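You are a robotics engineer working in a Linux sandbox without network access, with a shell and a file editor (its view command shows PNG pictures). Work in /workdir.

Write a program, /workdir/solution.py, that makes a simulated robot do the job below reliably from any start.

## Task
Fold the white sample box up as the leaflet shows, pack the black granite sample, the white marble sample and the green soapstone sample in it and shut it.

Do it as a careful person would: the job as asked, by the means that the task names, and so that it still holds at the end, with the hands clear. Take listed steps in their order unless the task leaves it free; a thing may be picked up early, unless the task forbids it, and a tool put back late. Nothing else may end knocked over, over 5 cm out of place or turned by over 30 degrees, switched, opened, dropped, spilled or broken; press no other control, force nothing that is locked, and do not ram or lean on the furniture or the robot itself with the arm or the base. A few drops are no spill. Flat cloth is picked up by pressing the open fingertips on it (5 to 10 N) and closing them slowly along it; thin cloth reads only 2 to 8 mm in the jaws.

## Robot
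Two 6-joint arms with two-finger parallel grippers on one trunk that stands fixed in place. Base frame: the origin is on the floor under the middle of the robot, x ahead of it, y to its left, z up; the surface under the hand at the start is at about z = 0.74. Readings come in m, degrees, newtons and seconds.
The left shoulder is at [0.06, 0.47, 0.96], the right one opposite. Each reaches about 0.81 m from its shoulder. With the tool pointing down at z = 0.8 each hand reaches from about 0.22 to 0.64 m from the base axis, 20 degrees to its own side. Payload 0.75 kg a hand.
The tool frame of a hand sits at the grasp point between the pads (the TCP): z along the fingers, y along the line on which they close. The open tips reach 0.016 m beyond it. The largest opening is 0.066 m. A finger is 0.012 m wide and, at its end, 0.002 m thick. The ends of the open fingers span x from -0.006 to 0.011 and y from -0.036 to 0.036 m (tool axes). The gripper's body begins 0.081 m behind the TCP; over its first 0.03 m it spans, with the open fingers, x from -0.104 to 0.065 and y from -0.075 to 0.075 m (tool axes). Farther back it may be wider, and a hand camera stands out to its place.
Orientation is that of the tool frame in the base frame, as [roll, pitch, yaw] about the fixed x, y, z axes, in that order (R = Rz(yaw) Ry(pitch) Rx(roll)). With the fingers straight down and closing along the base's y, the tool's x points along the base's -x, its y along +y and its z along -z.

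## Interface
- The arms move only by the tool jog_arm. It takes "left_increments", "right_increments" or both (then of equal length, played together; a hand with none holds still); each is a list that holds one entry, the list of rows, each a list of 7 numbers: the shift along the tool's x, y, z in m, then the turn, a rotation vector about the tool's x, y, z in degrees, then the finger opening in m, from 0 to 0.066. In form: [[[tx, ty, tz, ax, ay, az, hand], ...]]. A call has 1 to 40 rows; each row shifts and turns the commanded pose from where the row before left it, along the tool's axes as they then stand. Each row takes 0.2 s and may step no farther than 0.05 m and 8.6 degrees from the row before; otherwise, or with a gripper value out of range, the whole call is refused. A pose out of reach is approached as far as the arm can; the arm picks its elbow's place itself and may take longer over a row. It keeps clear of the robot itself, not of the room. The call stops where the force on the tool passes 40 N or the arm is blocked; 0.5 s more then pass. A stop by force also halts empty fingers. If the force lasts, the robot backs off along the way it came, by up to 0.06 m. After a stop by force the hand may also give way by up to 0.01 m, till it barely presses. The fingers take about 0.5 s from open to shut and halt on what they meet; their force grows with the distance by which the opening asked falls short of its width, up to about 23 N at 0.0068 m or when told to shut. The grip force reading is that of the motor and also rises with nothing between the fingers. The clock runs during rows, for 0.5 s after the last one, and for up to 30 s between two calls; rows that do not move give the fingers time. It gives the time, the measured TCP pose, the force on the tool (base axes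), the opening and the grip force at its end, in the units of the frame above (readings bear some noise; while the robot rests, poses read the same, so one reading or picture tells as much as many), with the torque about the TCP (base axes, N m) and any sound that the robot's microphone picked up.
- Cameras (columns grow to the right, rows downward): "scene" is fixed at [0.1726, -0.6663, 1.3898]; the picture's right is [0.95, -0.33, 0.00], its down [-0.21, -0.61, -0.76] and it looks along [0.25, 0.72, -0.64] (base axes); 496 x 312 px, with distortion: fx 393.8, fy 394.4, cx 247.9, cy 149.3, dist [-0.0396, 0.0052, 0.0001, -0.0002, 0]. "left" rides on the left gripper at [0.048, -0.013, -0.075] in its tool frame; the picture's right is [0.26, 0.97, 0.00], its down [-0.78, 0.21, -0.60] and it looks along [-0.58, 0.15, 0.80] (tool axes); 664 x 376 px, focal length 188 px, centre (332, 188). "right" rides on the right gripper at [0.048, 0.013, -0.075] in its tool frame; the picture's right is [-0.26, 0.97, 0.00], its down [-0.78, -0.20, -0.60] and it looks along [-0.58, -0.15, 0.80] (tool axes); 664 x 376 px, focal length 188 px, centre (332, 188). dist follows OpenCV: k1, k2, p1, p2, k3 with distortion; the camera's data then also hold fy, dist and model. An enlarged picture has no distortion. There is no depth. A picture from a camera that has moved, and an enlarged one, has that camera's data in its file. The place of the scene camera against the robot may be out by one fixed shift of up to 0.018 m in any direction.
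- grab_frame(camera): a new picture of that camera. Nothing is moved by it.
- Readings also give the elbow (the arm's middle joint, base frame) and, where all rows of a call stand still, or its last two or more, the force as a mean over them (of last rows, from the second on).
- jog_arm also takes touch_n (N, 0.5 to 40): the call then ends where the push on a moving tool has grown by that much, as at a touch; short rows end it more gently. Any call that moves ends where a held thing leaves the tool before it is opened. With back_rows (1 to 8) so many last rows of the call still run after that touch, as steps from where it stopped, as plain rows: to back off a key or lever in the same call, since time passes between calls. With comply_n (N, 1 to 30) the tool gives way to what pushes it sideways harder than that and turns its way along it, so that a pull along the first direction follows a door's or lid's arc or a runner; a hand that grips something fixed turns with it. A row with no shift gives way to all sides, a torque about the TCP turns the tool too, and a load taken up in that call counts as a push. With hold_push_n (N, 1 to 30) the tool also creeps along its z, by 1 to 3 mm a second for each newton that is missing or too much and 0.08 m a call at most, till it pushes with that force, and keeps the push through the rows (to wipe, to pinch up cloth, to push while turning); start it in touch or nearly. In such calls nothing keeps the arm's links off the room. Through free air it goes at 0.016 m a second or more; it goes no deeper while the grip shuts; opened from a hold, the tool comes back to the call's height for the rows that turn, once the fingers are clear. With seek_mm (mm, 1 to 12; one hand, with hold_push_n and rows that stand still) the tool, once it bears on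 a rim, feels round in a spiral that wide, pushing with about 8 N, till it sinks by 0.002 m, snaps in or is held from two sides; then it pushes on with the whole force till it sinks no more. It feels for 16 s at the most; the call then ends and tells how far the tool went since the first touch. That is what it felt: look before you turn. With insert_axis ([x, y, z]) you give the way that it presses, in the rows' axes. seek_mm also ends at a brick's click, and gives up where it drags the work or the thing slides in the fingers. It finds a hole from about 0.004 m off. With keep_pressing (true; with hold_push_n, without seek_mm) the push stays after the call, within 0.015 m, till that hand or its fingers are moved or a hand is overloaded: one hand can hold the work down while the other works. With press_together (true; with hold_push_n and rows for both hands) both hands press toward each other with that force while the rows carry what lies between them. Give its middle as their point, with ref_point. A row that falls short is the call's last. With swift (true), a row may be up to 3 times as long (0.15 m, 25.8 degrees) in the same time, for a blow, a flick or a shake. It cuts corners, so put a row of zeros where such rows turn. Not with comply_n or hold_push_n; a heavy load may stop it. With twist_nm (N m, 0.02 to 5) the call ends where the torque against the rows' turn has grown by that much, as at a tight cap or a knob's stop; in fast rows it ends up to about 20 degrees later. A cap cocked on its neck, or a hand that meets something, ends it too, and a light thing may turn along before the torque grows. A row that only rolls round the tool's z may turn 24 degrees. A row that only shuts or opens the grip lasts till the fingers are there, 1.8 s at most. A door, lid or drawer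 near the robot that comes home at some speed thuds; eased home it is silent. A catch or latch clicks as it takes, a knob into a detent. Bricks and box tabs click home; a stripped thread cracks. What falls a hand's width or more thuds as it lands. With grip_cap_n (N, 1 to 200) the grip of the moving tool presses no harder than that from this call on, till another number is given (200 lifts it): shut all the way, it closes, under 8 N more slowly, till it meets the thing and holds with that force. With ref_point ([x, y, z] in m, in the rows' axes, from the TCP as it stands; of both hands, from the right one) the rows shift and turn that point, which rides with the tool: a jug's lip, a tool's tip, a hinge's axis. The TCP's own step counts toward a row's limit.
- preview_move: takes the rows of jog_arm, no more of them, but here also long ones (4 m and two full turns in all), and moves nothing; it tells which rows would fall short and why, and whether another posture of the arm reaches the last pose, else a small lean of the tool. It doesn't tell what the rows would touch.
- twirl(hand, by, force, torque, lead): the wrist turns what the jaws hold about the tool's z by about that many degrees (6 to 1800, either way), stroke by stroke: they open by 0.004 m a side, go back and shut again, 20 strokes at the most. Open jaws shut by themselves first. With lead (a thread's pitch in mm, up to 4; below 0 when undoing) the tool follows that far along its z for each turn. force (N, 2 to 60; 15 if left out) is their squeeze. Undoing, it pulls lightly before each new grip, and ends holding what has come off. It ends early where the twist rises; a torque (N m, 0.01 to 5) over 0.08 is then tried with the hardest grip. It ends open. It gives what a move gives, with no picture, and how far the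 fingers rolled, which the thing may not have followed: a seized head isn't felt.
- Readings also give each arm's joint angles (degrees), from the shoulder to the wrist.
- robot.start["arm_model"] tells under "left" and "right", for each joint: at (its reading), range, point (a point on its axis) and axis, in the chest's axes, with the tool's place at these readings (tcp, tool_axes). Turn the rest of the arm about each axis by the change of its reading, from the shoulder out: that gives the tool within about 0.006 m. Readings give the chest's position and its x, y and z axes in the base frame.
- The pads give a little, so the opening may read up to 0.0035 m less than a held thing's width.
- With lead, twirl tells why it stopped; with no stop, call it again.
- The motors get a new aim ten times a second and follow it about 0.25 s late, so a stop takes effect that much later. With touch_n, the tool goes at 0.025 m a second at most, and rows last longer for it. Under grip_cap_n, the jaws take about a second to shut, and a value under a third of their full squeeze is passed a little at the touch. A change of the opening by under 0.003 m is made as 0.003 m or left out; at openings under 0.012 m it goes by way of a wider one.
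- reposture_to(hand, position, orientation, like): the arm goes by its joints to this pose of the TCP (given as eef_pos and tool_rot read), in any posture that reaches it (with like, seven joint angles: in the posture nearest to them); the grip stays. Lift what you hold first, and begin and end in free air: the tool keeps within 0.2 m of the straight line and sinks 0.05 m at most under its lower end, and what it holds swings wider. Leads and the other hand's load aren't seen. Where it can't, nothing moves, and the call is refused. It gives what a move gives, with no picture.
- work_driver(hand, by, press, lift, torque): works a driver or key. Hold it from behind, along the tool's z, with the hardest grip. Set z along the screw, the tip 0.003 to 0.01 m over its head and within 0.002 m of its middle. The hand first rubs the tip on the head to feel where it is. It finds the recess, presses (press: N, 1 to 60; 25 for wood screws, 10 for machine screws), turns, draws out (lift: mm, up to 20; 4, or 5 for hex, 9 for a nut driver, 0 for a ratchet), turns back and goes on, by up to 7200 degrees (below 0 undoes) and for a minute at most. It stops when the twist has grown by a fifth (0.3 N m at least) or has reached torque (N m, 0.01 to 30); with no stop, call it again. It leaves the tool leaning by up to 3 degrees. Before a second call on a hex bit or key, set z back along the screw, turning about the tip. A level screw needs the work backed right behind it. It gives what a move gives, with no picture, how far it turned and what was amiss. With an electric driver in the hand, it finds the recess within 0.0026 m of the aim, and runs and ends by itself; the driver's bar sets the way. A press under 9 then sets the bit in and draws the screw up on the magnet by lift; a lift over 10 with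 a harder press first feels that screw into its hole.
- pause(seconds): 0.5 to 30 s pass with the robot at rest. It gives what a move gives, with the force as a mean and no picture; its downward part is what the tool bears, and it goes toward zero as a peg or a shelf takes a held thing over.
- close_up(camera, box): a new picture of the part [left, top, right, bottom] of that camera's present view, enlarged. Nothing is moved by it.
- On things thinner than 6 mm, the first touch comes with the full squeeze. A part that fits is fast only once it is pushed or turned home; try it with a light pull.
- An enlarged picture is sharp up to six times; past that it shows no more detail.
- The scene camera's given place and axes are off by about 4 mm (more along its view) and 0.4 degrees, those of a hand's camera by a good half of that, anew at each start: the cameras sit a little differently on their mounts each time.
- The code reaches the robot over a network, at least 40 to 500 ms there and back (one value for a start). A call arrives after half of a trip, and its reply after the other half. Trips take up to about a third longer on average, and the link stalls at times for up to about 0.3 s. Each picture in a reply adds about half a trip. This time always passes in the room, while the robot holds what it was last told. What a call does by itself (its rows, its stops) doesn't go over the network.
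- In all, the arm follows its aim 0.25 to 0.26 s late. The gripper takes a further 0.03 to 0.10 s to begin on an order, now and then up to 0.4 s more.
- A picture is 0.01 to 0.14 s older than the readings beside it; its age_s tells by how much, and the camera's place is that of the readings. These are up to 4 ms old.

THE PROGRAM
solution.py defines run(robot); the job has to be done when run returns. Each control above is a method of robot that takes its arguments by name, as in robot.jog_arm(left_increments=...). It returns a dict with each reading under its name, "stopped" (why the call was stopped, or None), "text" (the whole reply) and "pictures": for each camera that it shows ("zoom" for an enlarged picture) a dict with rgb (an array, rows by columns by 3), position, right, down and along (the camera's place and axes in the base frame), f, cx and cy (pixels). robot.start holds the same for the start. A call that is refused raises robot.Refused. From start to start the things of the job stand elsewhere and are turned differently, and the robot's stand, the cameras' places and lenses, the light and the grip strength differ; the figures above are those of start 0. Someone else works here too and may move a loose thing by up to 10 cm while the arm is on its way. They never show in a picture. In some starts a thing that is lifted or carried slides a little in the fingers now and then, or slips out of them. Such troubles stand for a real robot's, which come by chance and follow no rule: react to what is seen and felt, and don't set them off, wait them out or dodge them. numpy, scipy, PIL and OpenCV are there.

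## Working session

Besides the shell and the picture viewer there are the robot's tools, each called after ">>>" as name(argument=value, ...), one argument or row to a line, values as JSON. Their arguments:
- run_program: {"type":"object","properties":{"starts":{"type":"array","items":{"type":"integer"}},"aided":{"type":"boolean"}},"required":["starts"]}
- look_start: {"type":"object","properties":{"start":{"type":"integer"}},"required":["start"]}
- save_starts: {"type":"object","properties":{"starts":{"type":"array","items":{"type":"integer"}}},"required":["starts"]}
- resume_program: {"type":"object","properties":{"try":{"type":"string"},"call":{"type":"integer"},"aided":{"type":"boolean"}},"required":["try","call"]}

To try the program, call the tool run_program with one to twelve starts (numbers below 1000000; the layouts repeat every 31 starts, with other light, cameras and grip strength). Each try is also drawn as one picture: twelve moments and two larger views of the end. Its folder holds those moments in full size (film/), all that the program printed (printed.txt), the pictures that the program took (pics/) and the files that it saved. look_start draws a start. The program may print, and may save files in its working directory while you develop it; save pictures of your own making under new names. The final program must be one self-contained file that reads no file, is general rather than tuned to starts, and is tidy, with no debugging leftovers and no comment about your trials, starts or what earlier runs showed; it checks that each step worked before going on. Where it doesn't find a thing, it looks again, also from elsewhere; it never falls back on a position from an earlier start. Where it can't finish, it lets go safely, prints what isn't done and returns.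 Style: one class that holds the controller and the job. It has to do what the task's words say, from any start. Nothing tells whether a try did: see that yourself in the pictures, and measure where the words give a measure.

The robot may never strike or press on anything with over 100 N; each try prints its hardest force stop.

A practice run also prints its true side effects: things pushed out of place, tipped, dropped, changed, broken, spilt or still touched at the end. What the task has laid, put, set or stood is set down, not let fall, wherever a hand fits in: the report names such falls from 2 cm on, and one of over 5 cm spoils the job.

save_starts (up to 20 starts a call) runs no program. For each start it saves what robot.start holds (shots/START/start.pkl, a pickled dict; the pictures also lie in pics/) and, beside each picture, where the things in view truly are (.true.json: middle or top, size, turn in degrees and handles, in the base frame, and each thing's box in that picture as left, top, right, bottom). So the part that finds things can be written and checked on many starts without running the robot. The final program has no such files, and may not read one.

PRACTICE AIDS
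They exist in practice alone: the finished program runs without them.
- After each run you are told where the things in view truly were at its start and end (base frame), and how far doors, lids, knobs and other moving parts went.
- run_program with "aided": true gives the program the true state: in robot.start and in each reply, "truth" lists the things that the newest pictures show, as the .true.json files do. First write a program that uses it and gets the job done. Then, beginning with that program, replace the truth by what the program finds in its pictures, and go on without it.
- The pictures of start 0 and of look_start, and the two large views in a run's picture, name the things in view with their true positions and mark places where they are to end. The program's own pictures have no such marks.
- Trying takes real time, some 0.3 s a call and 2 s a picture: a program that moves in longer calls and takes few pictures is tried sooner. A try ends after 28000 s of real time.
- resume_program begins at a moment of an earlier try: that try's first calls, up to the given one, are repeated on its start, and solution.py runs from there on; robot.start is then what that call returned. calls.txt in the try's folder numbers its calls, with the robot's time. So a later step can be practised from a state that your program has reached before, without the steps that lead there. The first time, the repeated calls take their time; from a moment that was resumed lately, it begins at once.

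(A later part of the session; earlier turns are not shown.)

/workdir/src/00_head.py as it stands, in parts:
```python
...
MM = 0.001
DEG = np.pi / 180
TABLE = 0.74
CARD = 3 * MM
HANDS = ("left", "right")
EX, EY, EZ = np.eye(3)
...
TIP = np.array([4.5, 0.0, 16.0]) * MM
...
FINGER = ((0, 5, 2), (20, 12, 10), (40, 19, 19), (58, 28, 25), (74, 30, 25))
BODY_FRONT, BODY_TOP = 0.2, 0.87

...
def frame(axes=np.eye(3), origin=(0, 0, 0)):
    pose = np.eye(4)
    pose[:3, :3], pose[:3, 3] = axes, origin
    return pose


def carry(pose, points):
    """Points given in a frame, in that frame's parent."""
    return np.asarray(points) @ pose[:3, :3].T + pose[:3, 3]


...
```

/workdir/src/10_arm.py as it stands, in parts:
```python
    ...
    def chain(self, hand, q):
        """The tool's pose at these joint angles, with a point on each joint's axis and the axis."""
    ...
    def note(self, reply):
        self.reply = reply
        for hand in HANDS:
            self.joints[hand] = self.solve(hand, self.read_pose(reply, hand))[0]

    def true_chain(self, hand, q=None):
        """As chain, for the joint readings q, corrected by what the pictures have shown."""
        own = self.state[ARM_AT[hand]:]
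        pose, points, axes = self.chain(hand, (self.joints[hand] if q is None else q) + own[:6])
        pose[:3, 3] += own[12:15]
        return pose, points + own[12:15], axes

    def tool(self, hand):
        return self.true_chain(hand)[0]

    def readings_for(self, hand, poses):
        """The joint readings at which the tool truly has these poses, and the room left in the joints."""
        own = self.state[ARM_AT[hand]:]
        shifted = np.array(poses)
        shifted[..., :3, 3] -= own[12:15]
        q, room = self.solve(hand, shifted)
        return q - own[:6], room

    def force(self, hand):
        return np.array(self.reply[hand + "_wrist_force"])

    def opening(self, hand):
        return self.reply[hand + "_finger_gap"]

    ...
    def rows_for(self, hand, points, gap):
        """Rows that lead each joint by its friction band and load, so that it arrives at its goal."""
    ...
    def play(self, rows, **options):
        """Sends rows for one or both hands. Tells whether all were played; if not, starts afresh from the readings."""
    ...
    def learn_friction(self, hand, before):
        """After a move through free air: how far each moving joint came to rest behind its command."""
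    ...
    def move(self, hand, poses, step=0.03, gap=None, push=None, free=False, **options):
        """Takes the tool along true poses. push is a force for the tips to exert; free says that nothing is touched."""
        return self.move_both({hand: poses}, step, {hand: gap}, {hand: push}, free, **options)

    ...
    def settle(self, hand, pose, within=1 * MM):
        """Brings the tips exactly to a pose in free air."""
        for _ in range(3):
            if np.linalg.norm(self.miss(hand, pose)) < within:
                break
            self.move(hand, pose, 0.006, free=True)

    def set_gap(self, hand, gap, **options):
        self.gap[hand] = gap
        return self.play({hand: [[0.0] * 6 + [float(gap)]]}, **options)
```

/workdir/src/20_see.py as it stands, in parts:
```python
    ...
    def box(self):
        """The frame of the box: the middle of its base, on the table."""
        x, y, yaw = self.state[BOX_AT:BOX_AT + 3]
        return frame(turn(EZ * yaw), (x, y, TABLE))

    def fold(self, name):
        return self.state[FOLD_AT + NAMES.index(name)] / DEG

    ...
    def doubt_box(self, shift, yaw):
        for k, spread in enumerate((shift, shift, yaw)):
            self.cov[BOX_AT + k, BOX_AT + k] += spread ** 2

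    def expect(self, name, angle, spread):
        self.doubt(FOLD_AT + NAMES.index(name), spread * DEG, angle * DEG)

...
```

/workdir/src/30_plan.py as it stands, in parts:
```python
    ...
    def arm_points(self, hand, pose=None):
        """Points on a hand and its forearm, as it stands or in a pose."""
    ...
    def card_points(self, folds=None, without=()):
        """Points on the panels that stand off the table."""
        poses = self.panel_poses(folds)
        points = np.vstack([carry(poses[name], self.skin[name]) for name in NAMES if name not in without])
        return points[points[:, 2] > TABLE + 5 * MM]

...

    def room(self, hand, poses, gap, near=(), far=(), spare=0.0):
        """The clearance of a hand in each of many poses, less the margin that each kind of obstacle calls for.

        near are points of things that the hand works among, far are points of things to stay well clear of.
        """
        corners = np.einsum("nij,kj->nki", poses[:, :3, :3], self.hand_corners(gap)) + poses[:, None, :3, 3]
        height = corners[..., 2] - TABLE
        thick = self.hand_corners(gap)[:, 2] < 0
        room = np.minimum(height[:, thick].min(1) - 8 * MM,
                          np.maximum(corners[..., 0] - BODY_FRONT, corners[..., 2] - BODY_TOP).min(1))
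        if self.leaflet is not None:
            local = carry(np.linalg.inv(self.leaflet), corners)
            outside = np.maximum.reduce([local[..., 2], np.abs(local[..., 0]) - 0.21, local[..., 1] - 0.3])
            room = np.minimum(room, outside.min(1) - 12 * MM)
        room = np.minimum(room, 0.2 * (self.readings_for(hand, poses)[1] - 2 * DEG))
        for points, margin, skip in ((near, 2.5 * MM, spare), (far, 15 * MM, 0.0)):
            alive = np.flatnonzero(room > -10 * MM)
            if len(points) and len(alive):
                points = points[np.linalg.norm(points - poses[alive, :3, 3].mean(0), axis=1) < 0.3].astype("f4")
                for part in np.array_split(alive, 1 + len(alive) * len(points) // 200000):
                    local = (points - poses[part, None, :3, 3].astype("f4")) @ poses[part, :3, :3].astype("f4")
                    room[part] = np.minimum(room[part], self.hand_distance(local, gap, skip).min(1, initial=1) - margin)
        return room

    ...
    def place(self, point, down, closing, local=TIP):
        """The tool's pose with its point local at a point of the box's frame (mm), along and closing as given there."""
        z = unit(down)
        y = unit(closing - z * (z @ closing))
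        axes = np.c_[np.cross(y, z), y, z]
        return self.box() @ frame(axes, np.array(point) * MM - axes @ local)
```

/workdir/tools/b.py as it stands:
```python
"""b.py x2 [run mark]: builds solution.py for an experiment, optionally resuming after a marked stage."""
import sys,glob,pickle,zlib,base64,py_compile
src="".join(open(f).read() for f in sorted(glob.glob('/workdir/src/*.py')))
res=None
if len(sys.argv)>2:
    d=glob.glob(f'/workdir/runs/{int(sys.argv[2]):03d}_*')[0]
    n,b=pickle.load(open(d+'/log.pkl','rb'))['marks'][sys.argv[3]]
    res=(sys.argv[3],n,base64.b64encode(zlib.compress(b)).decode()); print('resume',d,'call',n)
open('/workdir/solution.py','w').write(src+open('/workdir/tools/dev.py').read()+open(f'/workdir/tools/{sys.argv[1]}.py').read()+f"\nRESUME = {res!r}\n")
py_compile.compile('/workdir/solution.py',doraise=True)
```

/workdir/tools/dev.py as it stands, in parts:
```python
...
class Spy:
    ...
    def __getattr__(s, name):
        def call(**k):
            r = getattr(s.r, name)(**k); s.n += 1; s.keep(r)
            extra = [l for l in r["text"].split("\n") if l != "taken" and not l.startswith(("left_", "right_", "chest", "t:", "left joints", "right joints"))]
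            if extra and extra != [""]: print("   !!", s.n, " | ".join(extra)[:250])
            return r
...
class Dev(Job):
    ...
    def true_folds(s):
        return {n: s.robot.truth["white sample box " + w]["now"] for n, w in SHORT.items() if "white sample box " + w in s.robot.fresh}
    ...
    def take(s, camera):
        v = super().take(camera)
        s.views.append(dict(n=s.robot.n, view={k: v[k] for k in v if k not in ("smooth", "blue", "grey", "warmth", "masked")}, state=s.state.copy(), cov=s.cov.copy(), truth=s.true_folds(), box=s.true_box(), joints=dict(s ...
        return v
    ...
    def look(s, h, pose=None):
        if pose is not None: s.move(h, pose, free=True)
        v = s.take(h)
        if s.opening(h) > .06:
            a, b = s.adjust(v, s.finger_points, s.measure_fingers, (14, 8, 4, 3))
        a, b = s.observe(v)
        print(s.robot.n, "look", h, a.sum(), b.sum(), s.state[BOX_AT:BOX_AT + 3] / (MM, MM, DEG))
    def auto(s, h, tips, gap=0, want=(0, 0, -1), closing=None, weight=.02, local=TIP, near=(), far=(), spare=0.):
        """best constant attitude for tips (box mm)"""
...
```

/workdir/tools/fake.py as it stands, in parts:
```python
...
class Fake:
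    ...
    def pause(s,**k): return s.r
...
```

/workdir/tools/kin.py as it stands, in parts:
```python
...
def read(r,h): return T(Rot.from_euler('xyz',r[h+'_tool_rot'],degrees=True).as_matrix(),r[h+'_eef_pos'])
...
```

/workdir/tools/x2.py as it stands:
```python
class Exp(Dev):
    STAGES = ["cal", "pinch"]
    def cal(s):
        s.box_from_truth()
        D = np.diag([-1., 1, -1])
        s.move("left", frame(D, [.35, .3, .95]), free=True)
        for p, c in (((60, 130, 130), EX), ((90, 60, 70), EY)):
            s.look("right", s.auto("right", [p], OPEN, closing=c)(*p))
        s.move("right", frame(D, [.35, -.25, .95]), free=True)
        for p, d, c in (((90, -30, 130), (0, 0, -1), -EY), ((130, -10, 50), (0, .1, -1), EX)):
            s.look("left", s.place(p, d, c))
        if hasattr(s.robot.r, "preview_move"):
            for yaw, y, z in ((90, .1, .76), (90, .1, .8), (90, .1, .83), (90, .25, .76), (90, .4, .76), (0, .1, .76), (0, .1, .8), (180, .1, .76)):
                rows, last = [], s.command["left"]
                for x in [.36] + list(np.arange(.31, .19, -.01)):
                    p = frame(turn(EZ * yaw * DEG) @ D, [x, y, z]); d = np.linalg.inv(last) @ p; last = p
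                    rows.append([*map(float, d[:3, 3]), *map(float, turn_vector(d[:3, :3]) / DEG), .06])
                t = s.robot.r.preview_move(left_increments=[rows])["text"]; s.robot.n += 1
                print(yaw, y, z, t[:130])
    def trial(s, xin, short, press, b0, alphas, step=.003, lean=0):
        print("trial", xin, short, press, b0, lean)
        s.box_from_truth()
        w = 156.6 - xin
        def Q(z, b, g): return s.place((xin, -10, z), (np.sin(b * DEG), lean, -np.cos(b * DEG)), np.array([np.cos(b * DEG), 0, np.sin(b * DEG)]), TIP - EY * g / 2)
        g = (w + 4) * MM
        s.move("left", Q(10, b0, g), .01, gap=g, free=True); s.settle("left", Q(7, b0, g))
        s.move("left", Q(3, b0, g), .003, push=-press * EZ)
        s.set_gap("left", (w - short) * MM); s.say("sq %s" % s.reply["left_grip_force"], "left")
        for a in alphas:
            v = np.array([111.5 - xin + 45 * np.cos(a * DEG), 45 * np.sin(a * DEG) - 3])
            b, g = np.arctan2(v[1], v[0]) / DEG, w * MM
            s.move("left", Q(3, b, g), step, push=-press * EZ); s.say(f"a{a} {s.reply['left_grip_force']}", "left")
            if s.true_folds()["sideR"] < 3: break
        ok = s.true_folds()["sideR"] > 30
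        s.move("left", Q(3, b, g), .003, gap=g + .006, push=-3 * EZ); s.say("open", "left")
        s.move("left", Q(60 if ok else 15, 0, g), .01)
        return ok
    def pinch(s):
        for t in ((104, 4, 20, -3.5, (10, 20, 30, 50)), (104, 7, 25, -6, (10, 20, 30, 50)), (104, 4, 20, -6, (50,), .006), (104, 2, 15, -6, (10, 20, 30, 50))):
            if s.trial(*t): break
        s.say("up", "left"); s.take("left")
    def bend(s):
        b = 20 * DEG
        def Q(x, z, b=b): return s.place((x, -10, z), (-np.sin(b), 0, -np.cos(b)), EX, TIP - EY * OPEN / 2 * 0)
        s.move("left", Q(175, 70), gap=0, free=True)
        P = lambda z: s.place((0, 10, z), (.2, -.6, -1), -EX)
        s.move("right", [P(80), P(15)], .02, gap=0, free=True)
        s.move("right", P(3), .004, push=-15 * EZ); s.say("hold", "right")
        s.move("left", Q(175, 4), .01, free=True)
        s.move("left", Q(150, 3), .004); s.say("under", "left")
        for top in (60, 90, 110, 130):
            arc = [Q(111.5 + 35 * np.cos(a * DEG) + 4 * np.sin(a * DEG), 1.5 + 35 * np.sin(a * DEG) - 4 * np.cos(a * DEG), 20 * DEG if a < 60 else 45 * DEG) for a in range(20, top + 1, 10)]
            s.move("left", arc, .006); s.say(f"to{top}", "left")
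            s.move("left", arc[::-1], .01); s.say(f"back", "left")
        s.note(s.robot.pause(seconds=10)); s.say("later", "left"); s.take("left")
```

```bash
cd /workdir; cat >> src/30_plan.py <<'E'
    def others(self, hand):
        """Points on the other arm."""
        return self.arm_points(HANDS[hand == "left"])

    def joint_path(self, hand, poses, pace):
        """Joint readings, one per row, from where the arm is sent now through some poses, straight in the joints."""
        stops = np.vstack([self.goal[hand], self.readings_for(hand, np.array(poses))[0]])
        path = []
        for a, b in zip(stops, stops[1:]):
            shift = np.linalg.norm(self.chain(hand, a)[0][:3, 3] - self.chain(hand, b)[0][:3, 3])
            count = int(np.ceil(max(shift / pace, np.abs(b - a).max() / (7 * DEG), 1e-3)))
            path += [a + (b - a) * (k + 1) / count for k in range(count)]
        before = path[-2] if len(path) > 1 else stops[0]
        return path[:-1] + [before + share * (path[-1] - before) for share in (0.6, 0.9, 1.0)]

    def travel(self, hand, pose, gap=None, near=None, pace=0.035):
        """Takes the hand through free air to a pose, on the shortest of several ways that keeps clear of things."""
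        near = self.card_points() if near is None else near
        here, best = self.true_chain(hand, self.goal[hand])[0], None
        gap = self.gap[hand] if gap is None else gap

        def backed(start, rise, back):
            return frame(start[:3, :3], start[:3, 3] + rise * EZ - back * start[:3, 2])

        ways = [[]] + [[backed(here, *leave), backed(pose, *come)] for size in (0.03, 0.07, 0.12, 0.18)
                       for leave in ((size, 0), (0, size)) for come in ((size, 0), (0, size))]
        for way in ways:
            if self.readings_for(hand, np.array(way + [pose]))[1].min() < 0:
                continue
            path = self.joint_path(hand, way + [pose], 0.012)
            poses = np.array([self.true_chain(hand, q)[0] for q in path])
            tips = poses[:, :3, 3] + poses[:, :3, :3] @ TIP
            room = np.minimum(self.room(hand, poses, max(gap, self.gap[hand]), near, self.others(hand), reach=False),
                              tips[:, 2] - TABLE - CARD)
            from_ends = np.minimum(np.linalg.norm(tips - tips[0], axis=1), np.linalg.norm(tips - tips[-1], axis=1))
            worst = (room - np.minimum(min(room[0], room[-1], 0) - 1 * MM + 0.3 * from_ends, 12 * MM)).min()
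            if best is None or worst > best[0]:
                best = worst, way
            if worst >= 0:
                break
        if best is None:
            raise RuntimeError(f"the {hand} hand cannot reach where it is needed")
        before, self.gap[hand] = self.joints[hand], gap
        points = [(q, np.zeros(6)) for q in self.joint_path(hand, best[1] + [pose], pace)]
        done = self.play({hand: self.rows_for(hand, points, gap)})
        if done:
            self.learn_friction(hand, before)
        return done

E
python3 - <<'E'
s=open('src/30_plan.py').read()
s=s.replace("far=(), spare=0.0):\n        \"\"\"The clearance","far=(), spare=0.0, reach=True):\n        \"\"\"The clearance")
s=s.replace("        room = np.minimum(room, 0.2 * (self.readings_for(hand, poses)[1] - 2 * DEG))\n","        if reach:\n            room = np.minimum(room, 0.2 * (self.readings_for(hand, poses)[1] - 2 * DEG))\n")
s=s.replace("points = points[np.linalg.norm(points - poses[alive, :3, 3].mean(0), axis=1) < 0.3].astype(\"f4\")","low, high = poses[alive, :3, 3].min(0) - 0.24, poses[alive, :3, 3].max(0) + 0.24\n                points = points[((points > low) & (points < high)).all(1)].astype(\"f4\")")
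open('src/30_plan.py','w').write(s)
s=open('tools/dev.py').read()
s=s.replace("if pose is not None: s.move(h, pose, free=True)","if pose is not None: s.travel(h, pose)")
open('tools/dev.py','w').write(s)
s=open('tools/x2.py').read()
s=s.replace('s.move("left", frame(D, [.35, .3, .95]), free=True)','s.travel("left", frame(D, [.35, .3, .95]))').replace('s.move("right", frame(D, [.35, -.25, .95]), free=True)','s.travel("right", frame(D, [.35, -.25, .95]))')
s=s.replace("((90, -30, 130), (0, 0, -1), -EY), ((130, -10, 50), (0, .1, -1), EX)","((90, -30, 130), (0, 0, -1), EY), ((130, -10, 50), (0, .1, -1), EX)")
open('tools/x2.py','w').write(s)
E
python3 tools/b.py x2; python3 tools/fake.py 26 2>&1 | grep -v "^[0-9]* t" | tail
```

```text
    ~~~~~~^^^^^^^^^^^^^^^^^^^^^^^^^^^^^^^^^^^^^^^^^^^^
  File "/workdir/solution.py", line 274, in move
    return self.move_both({hand: poses}, step, {hand: gap}, {hand: push}, free, **options)
           ~~~~~~~~~~~~~~^^^^^^^^^^^^^^^^^^^^^^^^^^^^^^^^^^^^^^^^^^^^^^^^^^^^^^^^^^^^^^^^^
  File "/workdir/solution.py", line 278, in move_both
    points = {h: self.waypoints(h, list(np.reshape(p, (-1, 4, 4))), step, (pushes or {}).get(h))
                 ~~~~~~~~~~~~~~^^^^^^^^^^^^^^^^^^^^^^^^^^^^^^^^^^^^^^^^^^^^^^^^^^^^^^^^^^^^^^^^^
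  File "/workdir/solution.py", line 215, in waypoints
    raise RuntimeError(f"the {hand} hand cannot reach along its way")
RuntimeError: the left hand cannot reach along its way
```

```bash
cd /workdir; python3 tools/fake.py 26 2>&1 | grep -v '\^\^' | head -40
```

```text
  auto right room 83 z [  0.   0. -10.] y [10. -0.  0.]
3 look right 411 0 [445.  15. 162.]
  auto right room 53 z [  0.   0. -10.] y [ 0. 10.  0.]
5 look right 221 0 [445.  15. 162.]
8 look left 233 0 [445.  15. 162.]
11 look left 193 0 [445.  15. 162.]
MARK cal 12
trial 104 4 20 -3.5 0
16 t35 sq 0.1 tip [145.5 -20.3 -19.4] miss [ 13.2 -10.3 -20.7] F [ 1. -0.  0.] g 48.6 {} ([0.445, 0.015, 0.741], 162.0, 0)
17 t37 a10 0.1 tip [137.9 -22.8 -15.2] miss [  7.7 -12.8 -20.6] F [ 1. -0.  0.] g 48.6 {} 
18 t38 open tip [131.5 -11.    2.8] miss [ 1.3 -1.  -2.6] F [ 1. -0.  0.] g 58.6 {} 
trial 104 7 25 -6 0
23 t44 sq 0.1 tip [151.7 -24.3 -26.8] miss [ 19.6 -14.3 -26.8] F [ 1. -0.  0.] g 45.6 {} 
24 t46 a10 0.1 tip [140.4 -25.7 -20.4] miss [ 10.2 -15.7 -25.9] F [ 1. -0.  0.] g 45.6 {} 
25 t47 open tip [131.5 -11.1   2.8] miss [ 1.3 -1.1 -2.7] F [ 1. -0.  0.] g 58.6 {} 
trial 104 4 20 -6 0
30 t53 sq 0.1 tip [147.7 -21.4 -21.6] miss [ 15.5 -11.4 -21.7] F [ 1. -0.  0.] g 48.6 {} 
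Traceback (most recent call last):
  File "/workdir/tools/fake.py", line 27, in <module>
    import os;os.chdir('/tmp');runpy.run_path('/workdir/solution.py')['run'](Fake(int(sys.argv[1])))
  File "/workdir/solution.py", line 815, in run
    getattr(job, name)()
  File "/workdir/solution.py", line 860, in pinch
    if s.trial(*t): break
  File "/workdir/solution.py", line 852, in trial
    s.move("left", Q(3, b, g), step, push=-press * EZ); s.say(f"a{a} {s.reply['left_grip_force']}", "left")
  File "/workdir/solution.py", line 274, in move
    return self.move_both({hand: poses}, step, {hand: gap}, {hand: push}, free, **options)
  File "/workdir/solution.py", line 278, in move_both
    points = {h: self.waypoints(h, list(np.reshape(p, (-1, 4, 4))), step, (pushes or {}).get(h))
  File "/workdir/solution.py", line 215, in waypoints
    raise RuntimeError(f"the {hand} hand cannot reach along its way")
RuntimeError: the left hand cannot reach along its way
```

```bash
cd /workdir; python3 - <<'E'
s=open('tools/x2.py').read()
s=s.replace("((104, 4, 20, -3.5, (10, 20, 30, 50)), (104, 7, 25, -6, (10, 20, 30, 50)), (104, 4, 20, -6, (50,), .006), (104, 2, 15, -6, (10, 20, 30, 50)))","((104, 4, 20, -3.5, (10, 20, 35)), (104, 7, 22, -6, (10, 20, 35)), (104, 4, 20, -6, (35,), .006), (104, 4, 20, -6, (10, 20, 35), .003, .4))")
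s=s.replace('> 30','> 25')
open('tools/x2.py','w').write(s)
E
python3 tools/b.py x2; python3 tools/fake.py 26 2>&1 | tail -2
```

```text
41 t72 up tip [130.9  -9.7  15. ] miss [ 0.6  0.3 -0. ] F [ 1. -0.  0.] g 58.6 {} 
MARK pinch 43
```

>>> run_program(
  starts=[26],
  aided=true,
)

```text
start 26: the program ran to its end; ended at 83 s after 56 calls; force stops 2, the hardest at 46 N; side effects: none; picture: runs/016_start26/film.png
truly, at the start (base frame, m): white sample box middle [0.445, 0.015, 0.741], turned 162.0 degrees; black granite sample middle [0.326, 0.271, 0.749], turned -24.0 degrees; white sample box inside top [0.444, 0.013, 0.743], turned 162.0 degrees; white marble sample middle [0.517, 0.353, 0.749], turned 175.0 degrees; green soapstone sample middle [0.361, -0.307, 0.749], turned -71.0 degrees; white sample box right front ear middle [0.348, 0.149, 0.741], turned to -0.0 degrees (shut 90.0, open 0.0); white sample box right back ear middle [0.288, -0.032, 0.741], turned to 0.0 degrees (shut 90.0, open 0.0); white sample box back wall middle [0.415, -0.075, 0.741], turned to -0.0 degrees (shut 90.0, open 0.0); white sample box right lid wing middle [0.268, -0.122, 0.741], turned to 0.0 degrees (shut 90.0, open 0.0); white sample box lid middle [0.387, -0.159, 0.741], turned to -0.0 degrees (shut 90.0, open 0.0); white sample box inner wall middle [0.491, 0.153, 0.741], turned to 0.0 degrees (shut 90.0, open 0.0); white sample box wall top middle [0.483, 0.129, 0.741], turned to -0.0 degrees (shut 90.0, open 0.0); white sample box front wall middle [0.475, 0.104, 0.741], turned to -0.0 degrees (shut 90.0, open 0.0); white sample box right side middle [0.317, 0.057, 0.741], turned to 0.0 degrees (shut 90.0, open 0.0); white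 sample box lid flap middle [0.36, -0.239, 0.741], turned to 0.0 degrees (shut 90.0, open 0.0); white sample box left lid wing middle [0.503, -0.201, 0.741], turned to 0.0 degrees (shut 90.0, open 0.0)
truly, at the end (base frame, m): white sample box middle [0.478, 0.004, 0.742], turned 161.0 degrees; black granite sample middle [0.326, 0.271, 0.749], turned -24.0 degrees; white sample box inside top [0.478, 0.002, 0.743], turned 161.0 degrees; white marble sample middle [0.517, 0.353, 0.749], turned 175.0 degrees; green soapstone sample middle [0.361, -0.307, 0.749], turned -71.0 degrees; white sample box right side middle [0.351, 0.046, 0.742], turned to 0.0 degrees (shut 90.0, open 0.0); white sample box right front ear middle [0.382, 0.138, 0.742], turned to 0.6 degrees (shut 90.0, open 0.0); white sample box right back ear middle [0.321, -0.042, 0.742], turned to 1.3 degrees (shut 90.0, open 0.0); white sample box front wall middle [0.508, 0.093, 0.742], turned to 0.1 degrees (shut 90.0, open 0.0); white sample box wall top middle [0.517, 0.117, 0.742], turned to -0.0 degrees (shut 90.0, open 0.0); white sample box back wall middle [0.448, -0.086, 0.742], turned to -0.0 degrees (shut 90.0, open 0.0); white sample box inner wall middle [0.525, 0.141, 0.742], turned to -0.0 degrees (shut 90.0, open 0.0); white sample box right lid wing middle [0.301, -0.133, 0.742], turned to 0.1 degrees (shut 90.0, open 0.0); white sample box lid flap middle [0.393, -0.25, 0.742], turned to 0.0 degrees (shut 90.0, open 0.0); white sample box lid middle [0.42, -0.17, 0.742], turned to -0.0 degrees (shut 90.0, open 0.0); white sample box left side middle [0.605, -0.039, 0.742], turned to 0.1 degrees (shut 90.0, open 0.0)
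truly, parts that move: white sample box right front ear turns from 90 (shut) to 0 (open) degrees: -0 at the start, -0 to 0.6 on the way, 0.6 at the end; white sample box right back ear turns from 90 (shut) to 0 (open) degrees: 0 at the start, 0 to 1.4 on the way, 1.3 at the end; white sample box back wall turns from 90 (shut) to 0 (open) degrees: -0 at the start, -0 to -0 on the way, -0 at the end; white sample box right lid wing turns from 90 (shut) to 0 (open) degrees: 0 at the start, 0 to 0.1 on the way, 0.1 at the end; white sample box lid turns from 90 (shut) to 0 (open) degrees: -0 at the start, -0 to -0 on the way, -0 at the end; white sample box inner wall turns from 90 (shut) to 0 (open) degrees: 0 at the start, 0 to 0 on the way, -0 at the end; white sample box wall top turns from 90 (shut) to 0 (open) degrees: -0 at the start, -0 to -0 on the way, -0 at the end; white sample box front wall turns from 90 (shut) to 0 (open) degrees: -0 at the start, -0 to 0.3 on the way, 0.1 at the end
[ 1.5 -2.5  0.8] F [ 2. -3. 25.] g 50.4 {} ([0.443, 0.016, 0.741], 162.0, 0)
27 t43 a10 0.1 tip [132.1 -12.1   5.6] miss [ 1.9 -2.1  0.1] F [14. -6. 25.] g 47.3 {} 
28 t44 open tip [130.9 -10.2   6.3] miss [ 0.8 -0.2  0.9] F [ 7. -4.  8.] g 57.7 {} ([0.449, 0.012, 0.741], 162.0, 0)
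trial 104 7 22 -6 0
33 t51 sq 1.1 tip [137.5 -10.6   2.6] miss [ 5.4 -0.6  2.5] F [ 4. -3. 31.] g 46.0 {} ([0.449, 0.012, 0.742], 162.0, 0)
34 t53 a10 0.0 tip [135.8  -9.9   5.6] miss [5.6 0.1 0.2] F [15. -7. 28.] g 43.7 {} 
35 t54 open tip [132.6  -8.    6.3] miss [2.4 2.  0.9] F [ 7. -2.  9.] g 58.0 {} ([0.459, 0.007, 0.741], 162.0, 0)
trial 104 4 20 -6 0
42 t62 sq 3.0 tip [135.2 -10.6   2.9] miss [ 3.1 -0.6  2.9] F [ 7. -4. 29.] g 49.7 {} ([0.461, 0.007, 0.742], 162.0, 0)
43 t65 a35 0.0 tip [129.3  -1.8  12.8] miss [ 1.9  8.2 -2.3] F [18. -6. 26.] g 45.5 {} ([0.462, 0.006, 0.742], 162.0, 0)
   !! 44 stops so far: 1, the hardest at 40 N | stopped in row 1 (left hand): the force on the tool passed its limit at 40 N (the readings are from after the stop); the commanded pose is now the measured one
44 t66 open tip [125.3  -1.7  15.8] miss [0. 0. 0.] F [ 2. -1.  6.] g 58.0 {'back earR': 1.3} ([0.472, 0.003, 0.742], 162.0, 0)
   !! 45 stops so far: 1, the hardest at 40 N
trial 104 4 20 -6 0.4
   !! 46 stops so far: 1, the hardest at 40 N
   !! 47 stops so far: 1, the hardest at 40 N
   !! 48 stops so far: 1, the hardest at 40 N
   !! 49 stops so far: 1, the hardest at 40 N
   !! 50 stops so far: 1, the hardest at 40 N
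   !! 51 stops so far: 2, the hardest at 46 N | stopped in row 1 (left hand): the force on the tool passed its limit at 46 N (the readings are from after the stop); the commanded pose is now the measured one
51 t77 sq 0.1 tip [136.7  -9.8   5.9] miss [0. 0. 0.] F [ 4. -2.  1.] g 48.9 {'front earR': 0.6, 'back earR': 1.4} ([0.469, 0.005, 0.742], 163.0, 0)
   !! 52 stops so far: 2, the hardest at 46 N
52 t79 a10 0.1 tip [134.9  -9.3   6.3] miss [4.7 0.7 0.8] F [18. -5. 34.] g 46.8 {'front earR': 0.6, 'back earR': 1.4} 
   !! 53 stops so far: 2, the hardest at 46 N
53 t80 open tip [135.9   0.5   8. ] miss [ 5.7 10.5  2.5] F [12. -2. 17.] g 57.5 {'front earR': 0.6, 'back earR': 1.3} ([0.472, 0.003, 0.742], 163.0, 0)
   !! 54 stops so far: 2, the hardest at 46 N
54 t82 up tip [129.1 -11.1   9.7] miss [-1.2 -1.1 -5.3] F [-10.   4.  -4.] g 58.8 {'front earR': 0.6, 'back earR': 1.3} ([0.478, 0.004, 0.742], 161.0, 0)
   !! 56 stops so far: 2, the hardest at 46 N
MARK pinch 56
```

```bash
cd /workdir; head -32 runs/016_start26/printed.txt | cut -c1-230
```

```text
  auto right room 83 z [  0.   0. -10.] y [10. -0.  0.]
3 look right 315 311 [445.1  15.  161.8]
  auto right room 53 z [  0.   0. -10.] y [ 0. 10.  0.]
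5 look right 173 157 [445.   15.  161.7]
8 look left 215 213 [446.2  14.3 161.5]
11 look left 126 114 [446.6  13.9 161.4]
90 0.1 0.76 left hand would fall short: row 10, 11, 12, 13 (row 10: the arm would meet the robot's body; short by 0.004 m and 0.0 degrees; no 
90 0.1 0.8 left hand would fall short: row 11, 12, 13 (row 11: the arm would meet the robot's body; short by 0.007 m and 0.0 degrees; no clea
90 0.1 0.83 left hand would fall short: row 12, 13 (row 12: the arm would meet the robot's body; short by 0.005 m and 0.0 degrees; no clear po
90 0.25 0.76 left hand would fall short: row 9, 10, 11, 12, 13 (row 9: the arm would meet the robot's body; short by 0.006 m and 0.0 degrees; n
90 0.4 0.76 left hand would fall short: row 9, 10, 11, 12, 13 (row 9: the arm would meet the robot's body; short by 0.008 m and 0.0 degrees; n
0 0.1 0.76 left hand would fall short: row 11, 12, 13 (row 11: the arm would meet the robot's body; short by 0.006 m and 0.0 degrees; no clea
0 0.1 0.8 every row is in reach
180 0.1 0.76 left hand would fall short: row 1, 2, 3, 4, 5, 6, 7, 8, 9, 10, 11, 12, 13 (row 1: joint 6 at its end (1 is at the shoulder); short
MARK cal 20
trial 104 4 20 -3.5 0
26 t42 sq 4.3 tip [133.8 -12.5   2. ] miss [ 1.5 -2.5  0.8] F [ 2. -3. 25.] g 50.4 {} ([0.443, 0.016, 0.741], 162.0, 0)
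27 t43 a10 0.1 tip [132.1 -12.1   5.6] miss [ 1.9 -2.1  0.1] F [14. -6. 25.] g 47.3 {} 
28 t44 open tip [130.9 -10.2   6.3] miss [ 0.8 -0.2  0.9] F [ 7. -4.  8.] g 57.7 {} ([0.449, 0.012, 0.741], 162.0, 0)
trial 104 7 22 -6 0
33 t51 sq 1.1 tip [137.5 -10.6   2.6] miss [ 5.4 -0.6  2.5] F [ 4. -3. 31.] g 46.0 {} ([0.449, 0.012, 0.742], 162.0, 0)
34 t53 a10 0.0 tip [135.8  -9.9   5.6] miss [5.6 0.1 0.2] F [15. -7. 28.] g 43.7 {} 
35 t54 open tip [132.6  -8.    6.3] miss [2.4 2.  0.9] F [ 7. -2.  9.] g 58.0 {} ([0.459, 0.007, 0.741], 162.0, 0)
trial 104 4 20 -6 0
42 t62 sq 3.0 tip [135.2 -10.6   2.9] miss [ 3.1 -0.6  2.9] F [ 7. -4. 29.] g 49.7 {} ([0.461, 0.007, 0.742], 162.0, 0)
43 t65 a35 0.0 tip [129.3  -1.8  12.8] miss [ 1.9  8.2 -2.3] F [18. -6. 26.] g 45.5 {} ([0.462, 0.006, 0.742], 162.0, 0)
   !! 44 stops so far: 1, the hardest at 40 N | stopped in row 1 (left hand): the force on the tool passed its limit at 40 N (the readings are from after the stop); the commanded pose is now the measured one
44 t66 open tip [125.3  -1.7  15.8] miss [0. 0. 0.] F [ 2. -1.  6.] g 58.0 {'back earR': 1.3} ([0.472, 0.003, 0.742], 162.0, 0)
   !! 45 stops so far: 1, the hardest at 40 N
trial 104 4 20 -6 0.4
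   !! 46 stops so far: 1, the hardest at 40 N
   !! 47 stops so far: 1, the hardest at 40 N
```

```bash
cd /workdir; python3 - <<'E'
s=open('tools/dev.py').read()
s=s.replace('("left_", "right_", "chest", "t:", ','("left_", "right_", "chest", "t:", "stops so far", ')
open('tools/dev.py','w').write(s)
s=open('tools/x2.py').read()
a=s.index('    def trial'); b=s.index('    def bend')
s=s[:a]+'''    def trial(s, xin, cap, press, b0, alphas, step=.003, lean=0):
        print("trial", xin, cap, press, b0, lean)
        w = 156.6 - xin
        def Q(z, b, g): return s.place((xin, -10, z), (np.sin(b * DEG), lean, -np.cos(b * DEG)), np.array([np.cos(b * DEG), 0, np.sin(b * DEG)]), TIP - EY * g / 2)
        g = (w + 5) * MM
        s.move("left", Q(25, b0, g), .01, gap=g, free=True); s.doubt_box(.004, DEG); s.look("left")
        s.move("left", Q(7, b0, g), .01, free=True); s.settle("left", Q(7, b0, g))
        s.move("left", Q(3, b0, g), .003, push=-press * EZ)
        s.set_gap("left", 0, grip_cap_n=cap)
        def say(t): print(t, s.robot.t, s.true_folds().get("sideR"), "gap", round(s.opening("left") / MM, 1), s.reply["left_grip_force"], "tip", carry(np.linalg.inv(s.box()) @ s.tool("left"), TIP + EY * s.opening("left") / 2) / MM, "F", (s.box()[:3, :3].T @ s.force("left")).round(), "M", s.box()[:3, :3].T @ s.reply["left_moment"] * 10)
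        say("sq"); b = b0
        for a in alphas:
            if s.opening("left") < .045: break
            v = np.array([111.5 - xin + 45 * np.cos(a * DEG), 45 * np.sin(a * DEG) - 3])
            b, g = np.arctan2(v[1], v[0]) / DEG, w * MM
            s.move("left", Q(3, b, g), step, push=-press * EZ); say(a)
        ok = s.true_folds()["sideR"] > 25
        s.move("left", Q(3, b, g), .003, gap=s.opening("left") + .004)
        s.move("left", [Q(25, b, g), Q(60 if ok else 25, 0, g)], .01)
        return ok
    def pinch(s):
        A = (5, 9, 13, 17, 22, 28, 35)
        for t in ((98, 15, 20, -2.5, A), (98, 10, 18, -2.5, A), (98, 20, 20, -2.5, A)):
            if s.trial(*t): break
        s.say("up", "left"); s.take("left")
'''+s[b:]
open('tools/x2.py','w').write(s)
s=open('src/00_head.py').read()
s=s.replace("BODY_FRONT, BODY_TOP = 0.2, 0.87","BODY_FRONT, BODY_TOP = 0.185, 0.87")
open('src/00_head.py','w').write(s)
E
python3 tools/b.py x2 16 cal
```

```text
resume /workdir/runs/016_start26 call 20
```

>>> resume_program(
  try="016_start26",
  call=20,
  aided=true,
)

```text
start 26: the program ran to its end; ended at 64 s after 19 calls; force stops 0; side effects: none; picture: runs/017_start26/film.png
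truly, at the start (base frame, m): white sample box middle [0.445, 0.015, 0.741], turned 162.0 degrees; black granite sample middle [0.326, 0.271, 0.749], turned -24.0 degrees; white sample box inside top [0.444, 0.013, 0.743], turned 162.0 degrees; white marble sample middle [0.517, 0.353, 0.749], turned 175.0 degrees; green soapstone sample middle [0.361, -0.307, 0.749], turned -71.0 degrees; white sample box right front ear middle [0.348, 0.149, 0.741], turned to -0.0 degrees (shut 90.0, open 0.0); white sample box right back ear middle [0.288, -0.032, 0.741], turned to 0.0 degrees (shut 90.0, open 0.0); white sample box back wall middle [0.415, -0.075, 0.741], turned to -0.0 degrees (shut 90.0, open 0.0); white sample box right lid wing middle [0.268, -0.122, 0.741], turned to 0.0 degrees (shut 90.0, open 0.0); white sample box lid middle [0.387, -0.159, 0.741], turned to -0.0 degrees (shut 90.0, open 0.0); white sample box inner wall middle [0.491, 0.153, 0.741], turned to 0.0 degrees (shut 90.0, open 0.0); white sample box wall top middle [0.483, 0.129, 0.741], turned to -0.0 degrees (shut 90.0, open 0.0); white sample box front wall middle [0.475, 0.104, 0.741], turned to -0.0 degrees (shut 90.0, open 0.0); white sample box right side middle [0.317, 0.057, 0.741], turned to 0.0 degrees (shut 90.0, open 0.0); white sample box lid flap middle [0.36, -0.239, 0.741], turned to 0.0 degrees (shut 90.0, open 0.0); white sample box left lid wing middle [0.503, -0.201, 0.741], turned to 0.0 degrees (shut 90.0, open 0.0)
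truly, at the end (base frame, m): white sample box middle [0.447, 0.012, 0.742], turned 161.0 degrees; black granite sample middle [0.326, 0.271, 0.749], turned -24.0 degrees; white sample box inside top [0.447, 0.01, 0.743], turned 161.0 degrees; white marble sample middle [0.517, 0.353, 0.749], turned 175.0 degrees; green soapstone sample middle [0.361, -0.307, 0.749], turned -71.0 degrees; white sample box right side middle [0.321, 0.056, 0.746], turned to 10.7 degrees (shut 90.0, open 0.0); white sample box right front ear middle [0.352, 0.147, 0.746], turned to 0.0 degrees (shut 90.0, open 0.0); white sample box right back ear middle [0.29, -0.033, 0.746], turned to 0.0 degrees (shut 90.0, open 0.0); white sample box front wall middle [0.478, 0.101, 0.742], turned to 0.1 degrees (shut 90.0, open 0.0); white sample box wall top middle [0.486, 0.126, 0.742], turned to 0.0 degrees (shut 90.0, open 0.0); white sample box back wall middle [0.417, -0.077, 0.742], turned to 0.0 degrees (shut 90.0, open 0.0); white sample box inner wall middle [0.495, 0.15, 0.742], turned to -0.0 degrees (shut 90.0, open 0.0); white sample box lid flap middle [0.36, -0.241, 0.742], turned to 0.0 degrees (shut 90.0, open 0.0); white sample box right lid wing middle [0.269, -0.124, 0.742], turned to 0.0 degrees (shut 90.0, open 0.0); white sample box lid middle [0.388, -0.161, 0.742], turned to -0.0 degrees (shut 90.0, open 0.0); white sample box left lid wing middle [0.504, -0.204, 0.742], turned to 0.0 degrees (shut 90.0, open 0.0)
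truly, parts that move: white sample box right front ear turns from 90 (shut) to 0 (open) degrees: -0 at the start, -0 to -0 on the way, 0 at the end; white sample box right back ear turns from 90 (shut) to 0 (open) degrees: 0 at the start, 0 to 0 on the way, 0 at the end; white sample box back wall turns from 90 (shut) to 0 (open) degrees: -0 at the start, -0 to -0 on the way, 0 at the end; white sample box right lid wing turns from 90 (shut) to 0 (open) degrees: 0 at the start, 0 to 0 on the way, 0 at the end; white sample box lid turns from 90 (shut) to 0 (open) degrees: -0 at the start, -0 to -0 on the way, -0 at the end; white sample box inner wall turns from 90 (shut) to 0 (open) degrees: 0 at the start, 0 to 0 on the way, -0 at the end; white sample box wall top turns from 90 (shut) to 0 (open) degrees: -0 at the start, -0 to -0 on the way, 0 at the end; white sample box front wall turns from 90 (shut) to 0 (open) degrees: -0 at the start, -0 to 0.1 on the way, 0.1 at the end
trial 98 15 20 -2.5 0
22 look left 120 108 [446.7  14.4 161.4]
sq 47.9 0.1 gap 56.9 13.6 tip [156.  -11.8   0.4] F [ 2. -1. 20.] M [0.1 8.7 0.1]
5 49.1 4.5 gap 56.7 14.1 tip [155.7 -11.5   3.9] F [11. -4. 21.] M [0.5 8.8 1.8]
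9 50.2 8.3 gap 56.4 13.7 tip [155.5 -11.5   7. ] F [12. -6. 22.] M [2.1 8.9 3.2]
13 51.3 12.3 gap 56.2 13.6 tip [154.5 -11.3  10. ] F [14. -6. 24.] M [1.8 9.4 3. ]
17 52.9 16.0 gap 55.9 14.3 tip [153.6 -11.5  13. ] F [15. -5. 23.] M [1.4 8.9 3.1]
22 54.0 20.1 gap 55.6 13.5 tip [152.2 -11.2  16. ] F [14. -5. 23.] M [1.3 8.7 3.3]
28 55.6 25.6 gap 55.1 13.8 tip [150.3 -11.2  20. ] F [16. -6. 24.] M [0.5 7.9 2.5]
35 57.4 32.2 gap 54.3 13.5 tip [147.2 -11.   24.5] F [18. -7. 26.] M [0.6 7.3 2. ]
37 t62 up tip [127.8 -11.1  54.8] miss [ 0.5 -1.1 -5.2] F [-9.  5. -3.] g 58.5 {'sideR': 10.7} ([0.447, 0.012, 0.742], 161.0, 0)
MARK pinch 39
```

```bash
cd /workdir; python3 - <<'E'
s=open('tools/x2.py').read()
b=s.index('    def bend')
s=s[:b]+'''    def bend(s):
        s.doubt_box(.004, DEG); s.expect("sideR", 10, 8); s.look("left"); print(s.fold("sideR"))
        pt = lambda a, r=38, off=4.5: (111.5 + r * np.cos(a * DEG) + off * np.sin(a * DEG), -10, max(1.5, 1.5 + r * np.sin(a * DEG) - off * np.cos(a * DEG)))
        Q = s.auto("left", [(165, -10, 3), pt(10), pt(90), pt(125)], want=(-1, .3, -1), closing=EX)
        s.travel("left", Q(168, -10, 25), gap=0)
        P = s.auto("right", [(0, 10, 3)], far=s.arm_points("left", Q(*pt(130))))
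        s.travel("right", P(0, 10, 15), gap=0)
        s.move("right", P(0, 10, 3), .004, push=-18 * EZ); s.say("hold", "right")
        s.move("left", Q(168, -10, 2), .01, free=True); s.say("low", "left")
        s.move("left", Q(*pt(10)), .004); s.say("under", "left")
        for a in (20, 30, 40, 25):
            s.move("left", Q(*pt(a)), .004); s.say(f"at{a}", "left")
        low = 25
        for top in (60, 90, 110, 130):
            arc = [Q(*pt(a)) for a in range(low, top + 1, 5)]
            s.move("left", arc, .006); s.say(f"to{top}", "left")
            low = top - 35
            s.move("left", [Q(*pt(a)) for a in range(top, low - 1, -5)], .01); s.say(f"back", "left")
        s.note(s.robot.pause(seconds=10)); s.say("later", "left"); s.take("left"); s.take("right"); s.take("scene")
'''
s=s.replace('"pinch"]','"pinch", "bend"]')
open('tools/x2.py','w').write(s)
E
python3 tools/b.py x2 17 pinch
```

```text
resume /workdir/runs/017_start26 call 39
```

>>> resume_program(
  try="017_start26",
  call=39,
  aided=true,
)

```text
start 26: the program ran to its end; ended at 114 s after 23 calls; force stops 0; side effects: sample box is still touched; sample box right side is still touched; picture: runs/018_start26/film.png
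truly, at the start (base frame, m): white sample box middle [0.445, 0.015, 0.741], turned 162.0 degrees; black granite sample middle [0.326, 0.271, 0.749], turned -24.0 degrees; white sample box inside top [0.444, 0.013, 0.743], turned 162.0 degrees; white marble sample middle [0.517, 0.353, 0.749], turned 175.0 degrees; green soapstone sample middle [0.361, -0.307, 0.749], turned -71.0 degrees; white sample box right front ear middle [0.348, 0.149, 0.741], turned to -0.0 degrees (shut 90.0, open 0.0); white sample box right back ear middle [0.288, -0.032, 0.741], turned to 0.0 degrees (shut 90.0, open 0.0); white sample box back wall middle [0.415, -0.075, 0.741], turned to -0.0 degrees (shut 90.0, open 0.0); white sample box right lid wing middle [0.268, -0.122, 0.741], turned to 0.0 degrees (shut 90.0, open 0.0); white sample box lid middle [0.387, -0.159, 0.741], turned to -0.0 degrees (shut 90.0, open 0.0); white sample box inner wall middle [0.491, 0.153, 0.741], turned to 0.0 degrees (shut 90.0, open 0.0); white sample box wall top middle [0.483, 0.129, 0.741], turned to -0.0 degrees (shut 90.0, open 0.0); white sample box front wall middle [0.475, 0.104, 0.741], turned to -0.0 degrees (shut 90.0, open 0.0); white sample box right side middle [0.317, 0.057, 0.741], turned to 0.0 degrees (shut 90.0, open 0.0); white sample box lid flap middle [0.36, -0.239, 0.741], turned to 0.0 degrees (shut 90.0, open 0.0); white sample box left lid wing middle [0.503, -0.201, 0.741], turned to 0.0 degrees (shut 90.0, open 0.0)
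truly, at the end (base frame, m): white sample box middle [0.456, 0.01, 0.741], turned 161.0 degrees; black granite sample middle [0.326, 0.271, 0.749], turned -24.0 degrees; white sample box inside top [0.455, 0.008, 0.743], turned 161.0 degrees; white marble sample middle [0.517, 0.353, 0.749], turned 175.0 degrees; green soapstone sample middle [0.361, -0.307, 0.749], turned -71.0 degrees; white sample box right side middle [0.345, 0.047, 0.764], turned to 76.8 degrees (shut 90.0, open 0.0); white sample box back wall middle [0.425, -0.08, 0.741], turned to 0.0 degrees (shut 90.0, open 0.0); white sample box right back ear middle [0.315, -0.041, 0.763], turned to 0.0 degrees (shut 90.0, open 0.0); white sample box front wall middle [0.486, 0.099, 0.742], turned to 0.0 degrees (shut 90.0, open 0.0); white sample box left side middle [0.582, -0.034, 0.742], turned to 0.0 degrees (shut 90.0, open 0.0); white sample box wall top middle [0.494, 0.123, 0.742], turned to -0.0 degrees (shut 90.0, open 0.0); white sample box left back ear middle [0.552, -0.122, 0.742], turned to 0.0 degrees (shut 90.0, open 0.0); white sample box lid middle [0.396, -0.164, 0.741], turned to -0.0 degrees (shut 90.0, open 0.0); white sample box inner wall middle [0.503, 0.147, 0.742], turned to -0.0 degrees (shut 90.0, open 0.0); white sample box left front ear middle [0.614, 0.058, 0.742], turned to 0.0 degrees (shut 90.0, open 0.0); white sample box left lid wing middle [0.513, -0.207, 0.742], turned to 0.0 degrees (shut 90.0, open 0.0)
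truly, parts that move: white sample box right front ear turns from 90 (shut) to 0 (open) degrees: -0 at the start, -0 to -0 on the way, 0 at the end; white sample box right back ear turns from 90 (shut) to 0 (open) degrees: 0 at the start, 0 to 0 on the way, 0 at the end; white sample box back wall turns from 90 (shut) to 0 (open) degrees: -0 at the start, -0 to -0 on the way, 0 at the end; white sample box right lid wing turns from 90 (shut) to 0 (open) degrees: 0 at the start, 0 to 0 on the way, 0 at the end; white sample box lid turns from 90 (shut) to 0 (open) degrees: -0 at the start, -0 to -0 on the way, -0 at the end; white sample box inner wall turns from 90 (shut) to 0 (open) degrees: 0 at the start, 0 to 0 on the way, -0 at the end; white sample box wall top turns from 90 (shut) to 0 (open) degrees: -0 at the start, -0 to -0 on the way, -0 at the end; white sample box front wall turns from 90 (shut) to 0 (open) degrees: -0 at the start, -0 to 0.1 on the way, 0 at the end
40 look left 126 117 [449.2  11.1 161. ]
11.81917392803391
  auto left room 11 z [-2.2  1.1 -9.7] y [ 9.8  0.2 -2.2]
  auto right room 8 z [ 2.7 -2.7 -9.2] y [ 2.8 -9.   3.4]
43 t72 hold tip [-3.1 15.1  2.3] miss [-3.1  5.1 -0.7] F [12. 17. 25.] g 0.0 {'sideR': 10.7} ([0.447, 0.012, 0.741], 161.0, 0)
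44 t74 low tip [167.9 -10.5   4. ] miss [-0.1 -0.5  2. ] F [ 5. -5.  4.] g 0.0 {'sideR': 10.7} 
45 t75 under tip [157.2 -11.5   1.3] miss [ 7.5 -1.5 -2.4] F [14. -7.  5.] g 0.0 {'sideR': 8.6} ([0.448, 0.012, 0.741], 161.0, 0)
46 t76 at20 tip [155.9 -11.4   4.3] miss [ 7.2 -1.4 -6. ] F [ 3.  1. -6.] g 0.0 {'sideR': 12.4} 
47 t78 at30 tip [154.4 -11.5   9.9] miss [ 7.8 -1.5 -6.8] F [ 5. -1. -7.] g 0.0 {'sideR': 19.8} 
48 t79 at40 tip [152.8 -11.4  13.9] miss [ 9.3 -1.4 -8.6] F [ 5. -0. -9.] g 0.0 {'sideR': 25.6} ([0.449, 0.012, 0.741], 161.0, 0)
49 t80 at25 tip [153.5 -11.4   9.6] miss [ 5.7 -1.4 -3.9] F [ 3. -2.  4.] g 0.0 {'sideR': 18.5} 
50 t82 to60 tip [147.  -10.8  22.3] miss [12.6 -0.8 -9.9] F [ 7. -1. -9.] g 0.0 {'sideR': 35.5} ([0.45, 0.012, 0.741], 161.0, 0)
51 t85 back tip [152.  -11.5  11.6] miss [ 4.1 -1.5 -1.8] F [ 2. -0.  4.] g 0.0 {'sideR': 20.0} ([0.451, 0.012, 0.741], 161.0, 0)
52 t88 to90 tip [123.6  -7.5  39.7] miss [7.6 2.5 0.2] F [15. -7.  8.] g 0.0 {'sideR': 66.0} ([0.455, 0.009, 0.741], 161.0, 0)
53 t90 back tip [139.1  -8.9  27.8] miss [ 2.2  1.1 -2.3] F [-7.  5. -6.] g 0.0 {'sideR': 40.4} 
54 t94 to110 tip [104.8  -7.1  41.2] miss [2.1 2.9 2.5] F [11. -5.  7.] g 0.0 {'sideR': 91.5} 
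55 t96 back tip [128.3  -9.   35.1] miss [ 2.6  1.  -2. ] F [-9.  6. -4.] g 0.0 {'sideR': 59.4} 
56 t99 to130 tip [96.7 -6.1 33.6] miss [6.2 3.9 0.1] F [12. -4.  4.] g 0.0 {'sideR': 105.5} 
57 t101 back tip [116.   -9.2  36.9] miss [ 3.3  0.8 -2.8] F [-8.  5. -4.] g 0.0 {'sideR': 77.9} 
58 t112 later tip [116.2  -8.7  38. ] miss [ 3.6  1.3 -1.8] F [-3.  2. -4.] g 0.0 {'sideR': 76.9} ([0.456, 0.01, 0.741], 161.0, 0)
MARK bend 62
```

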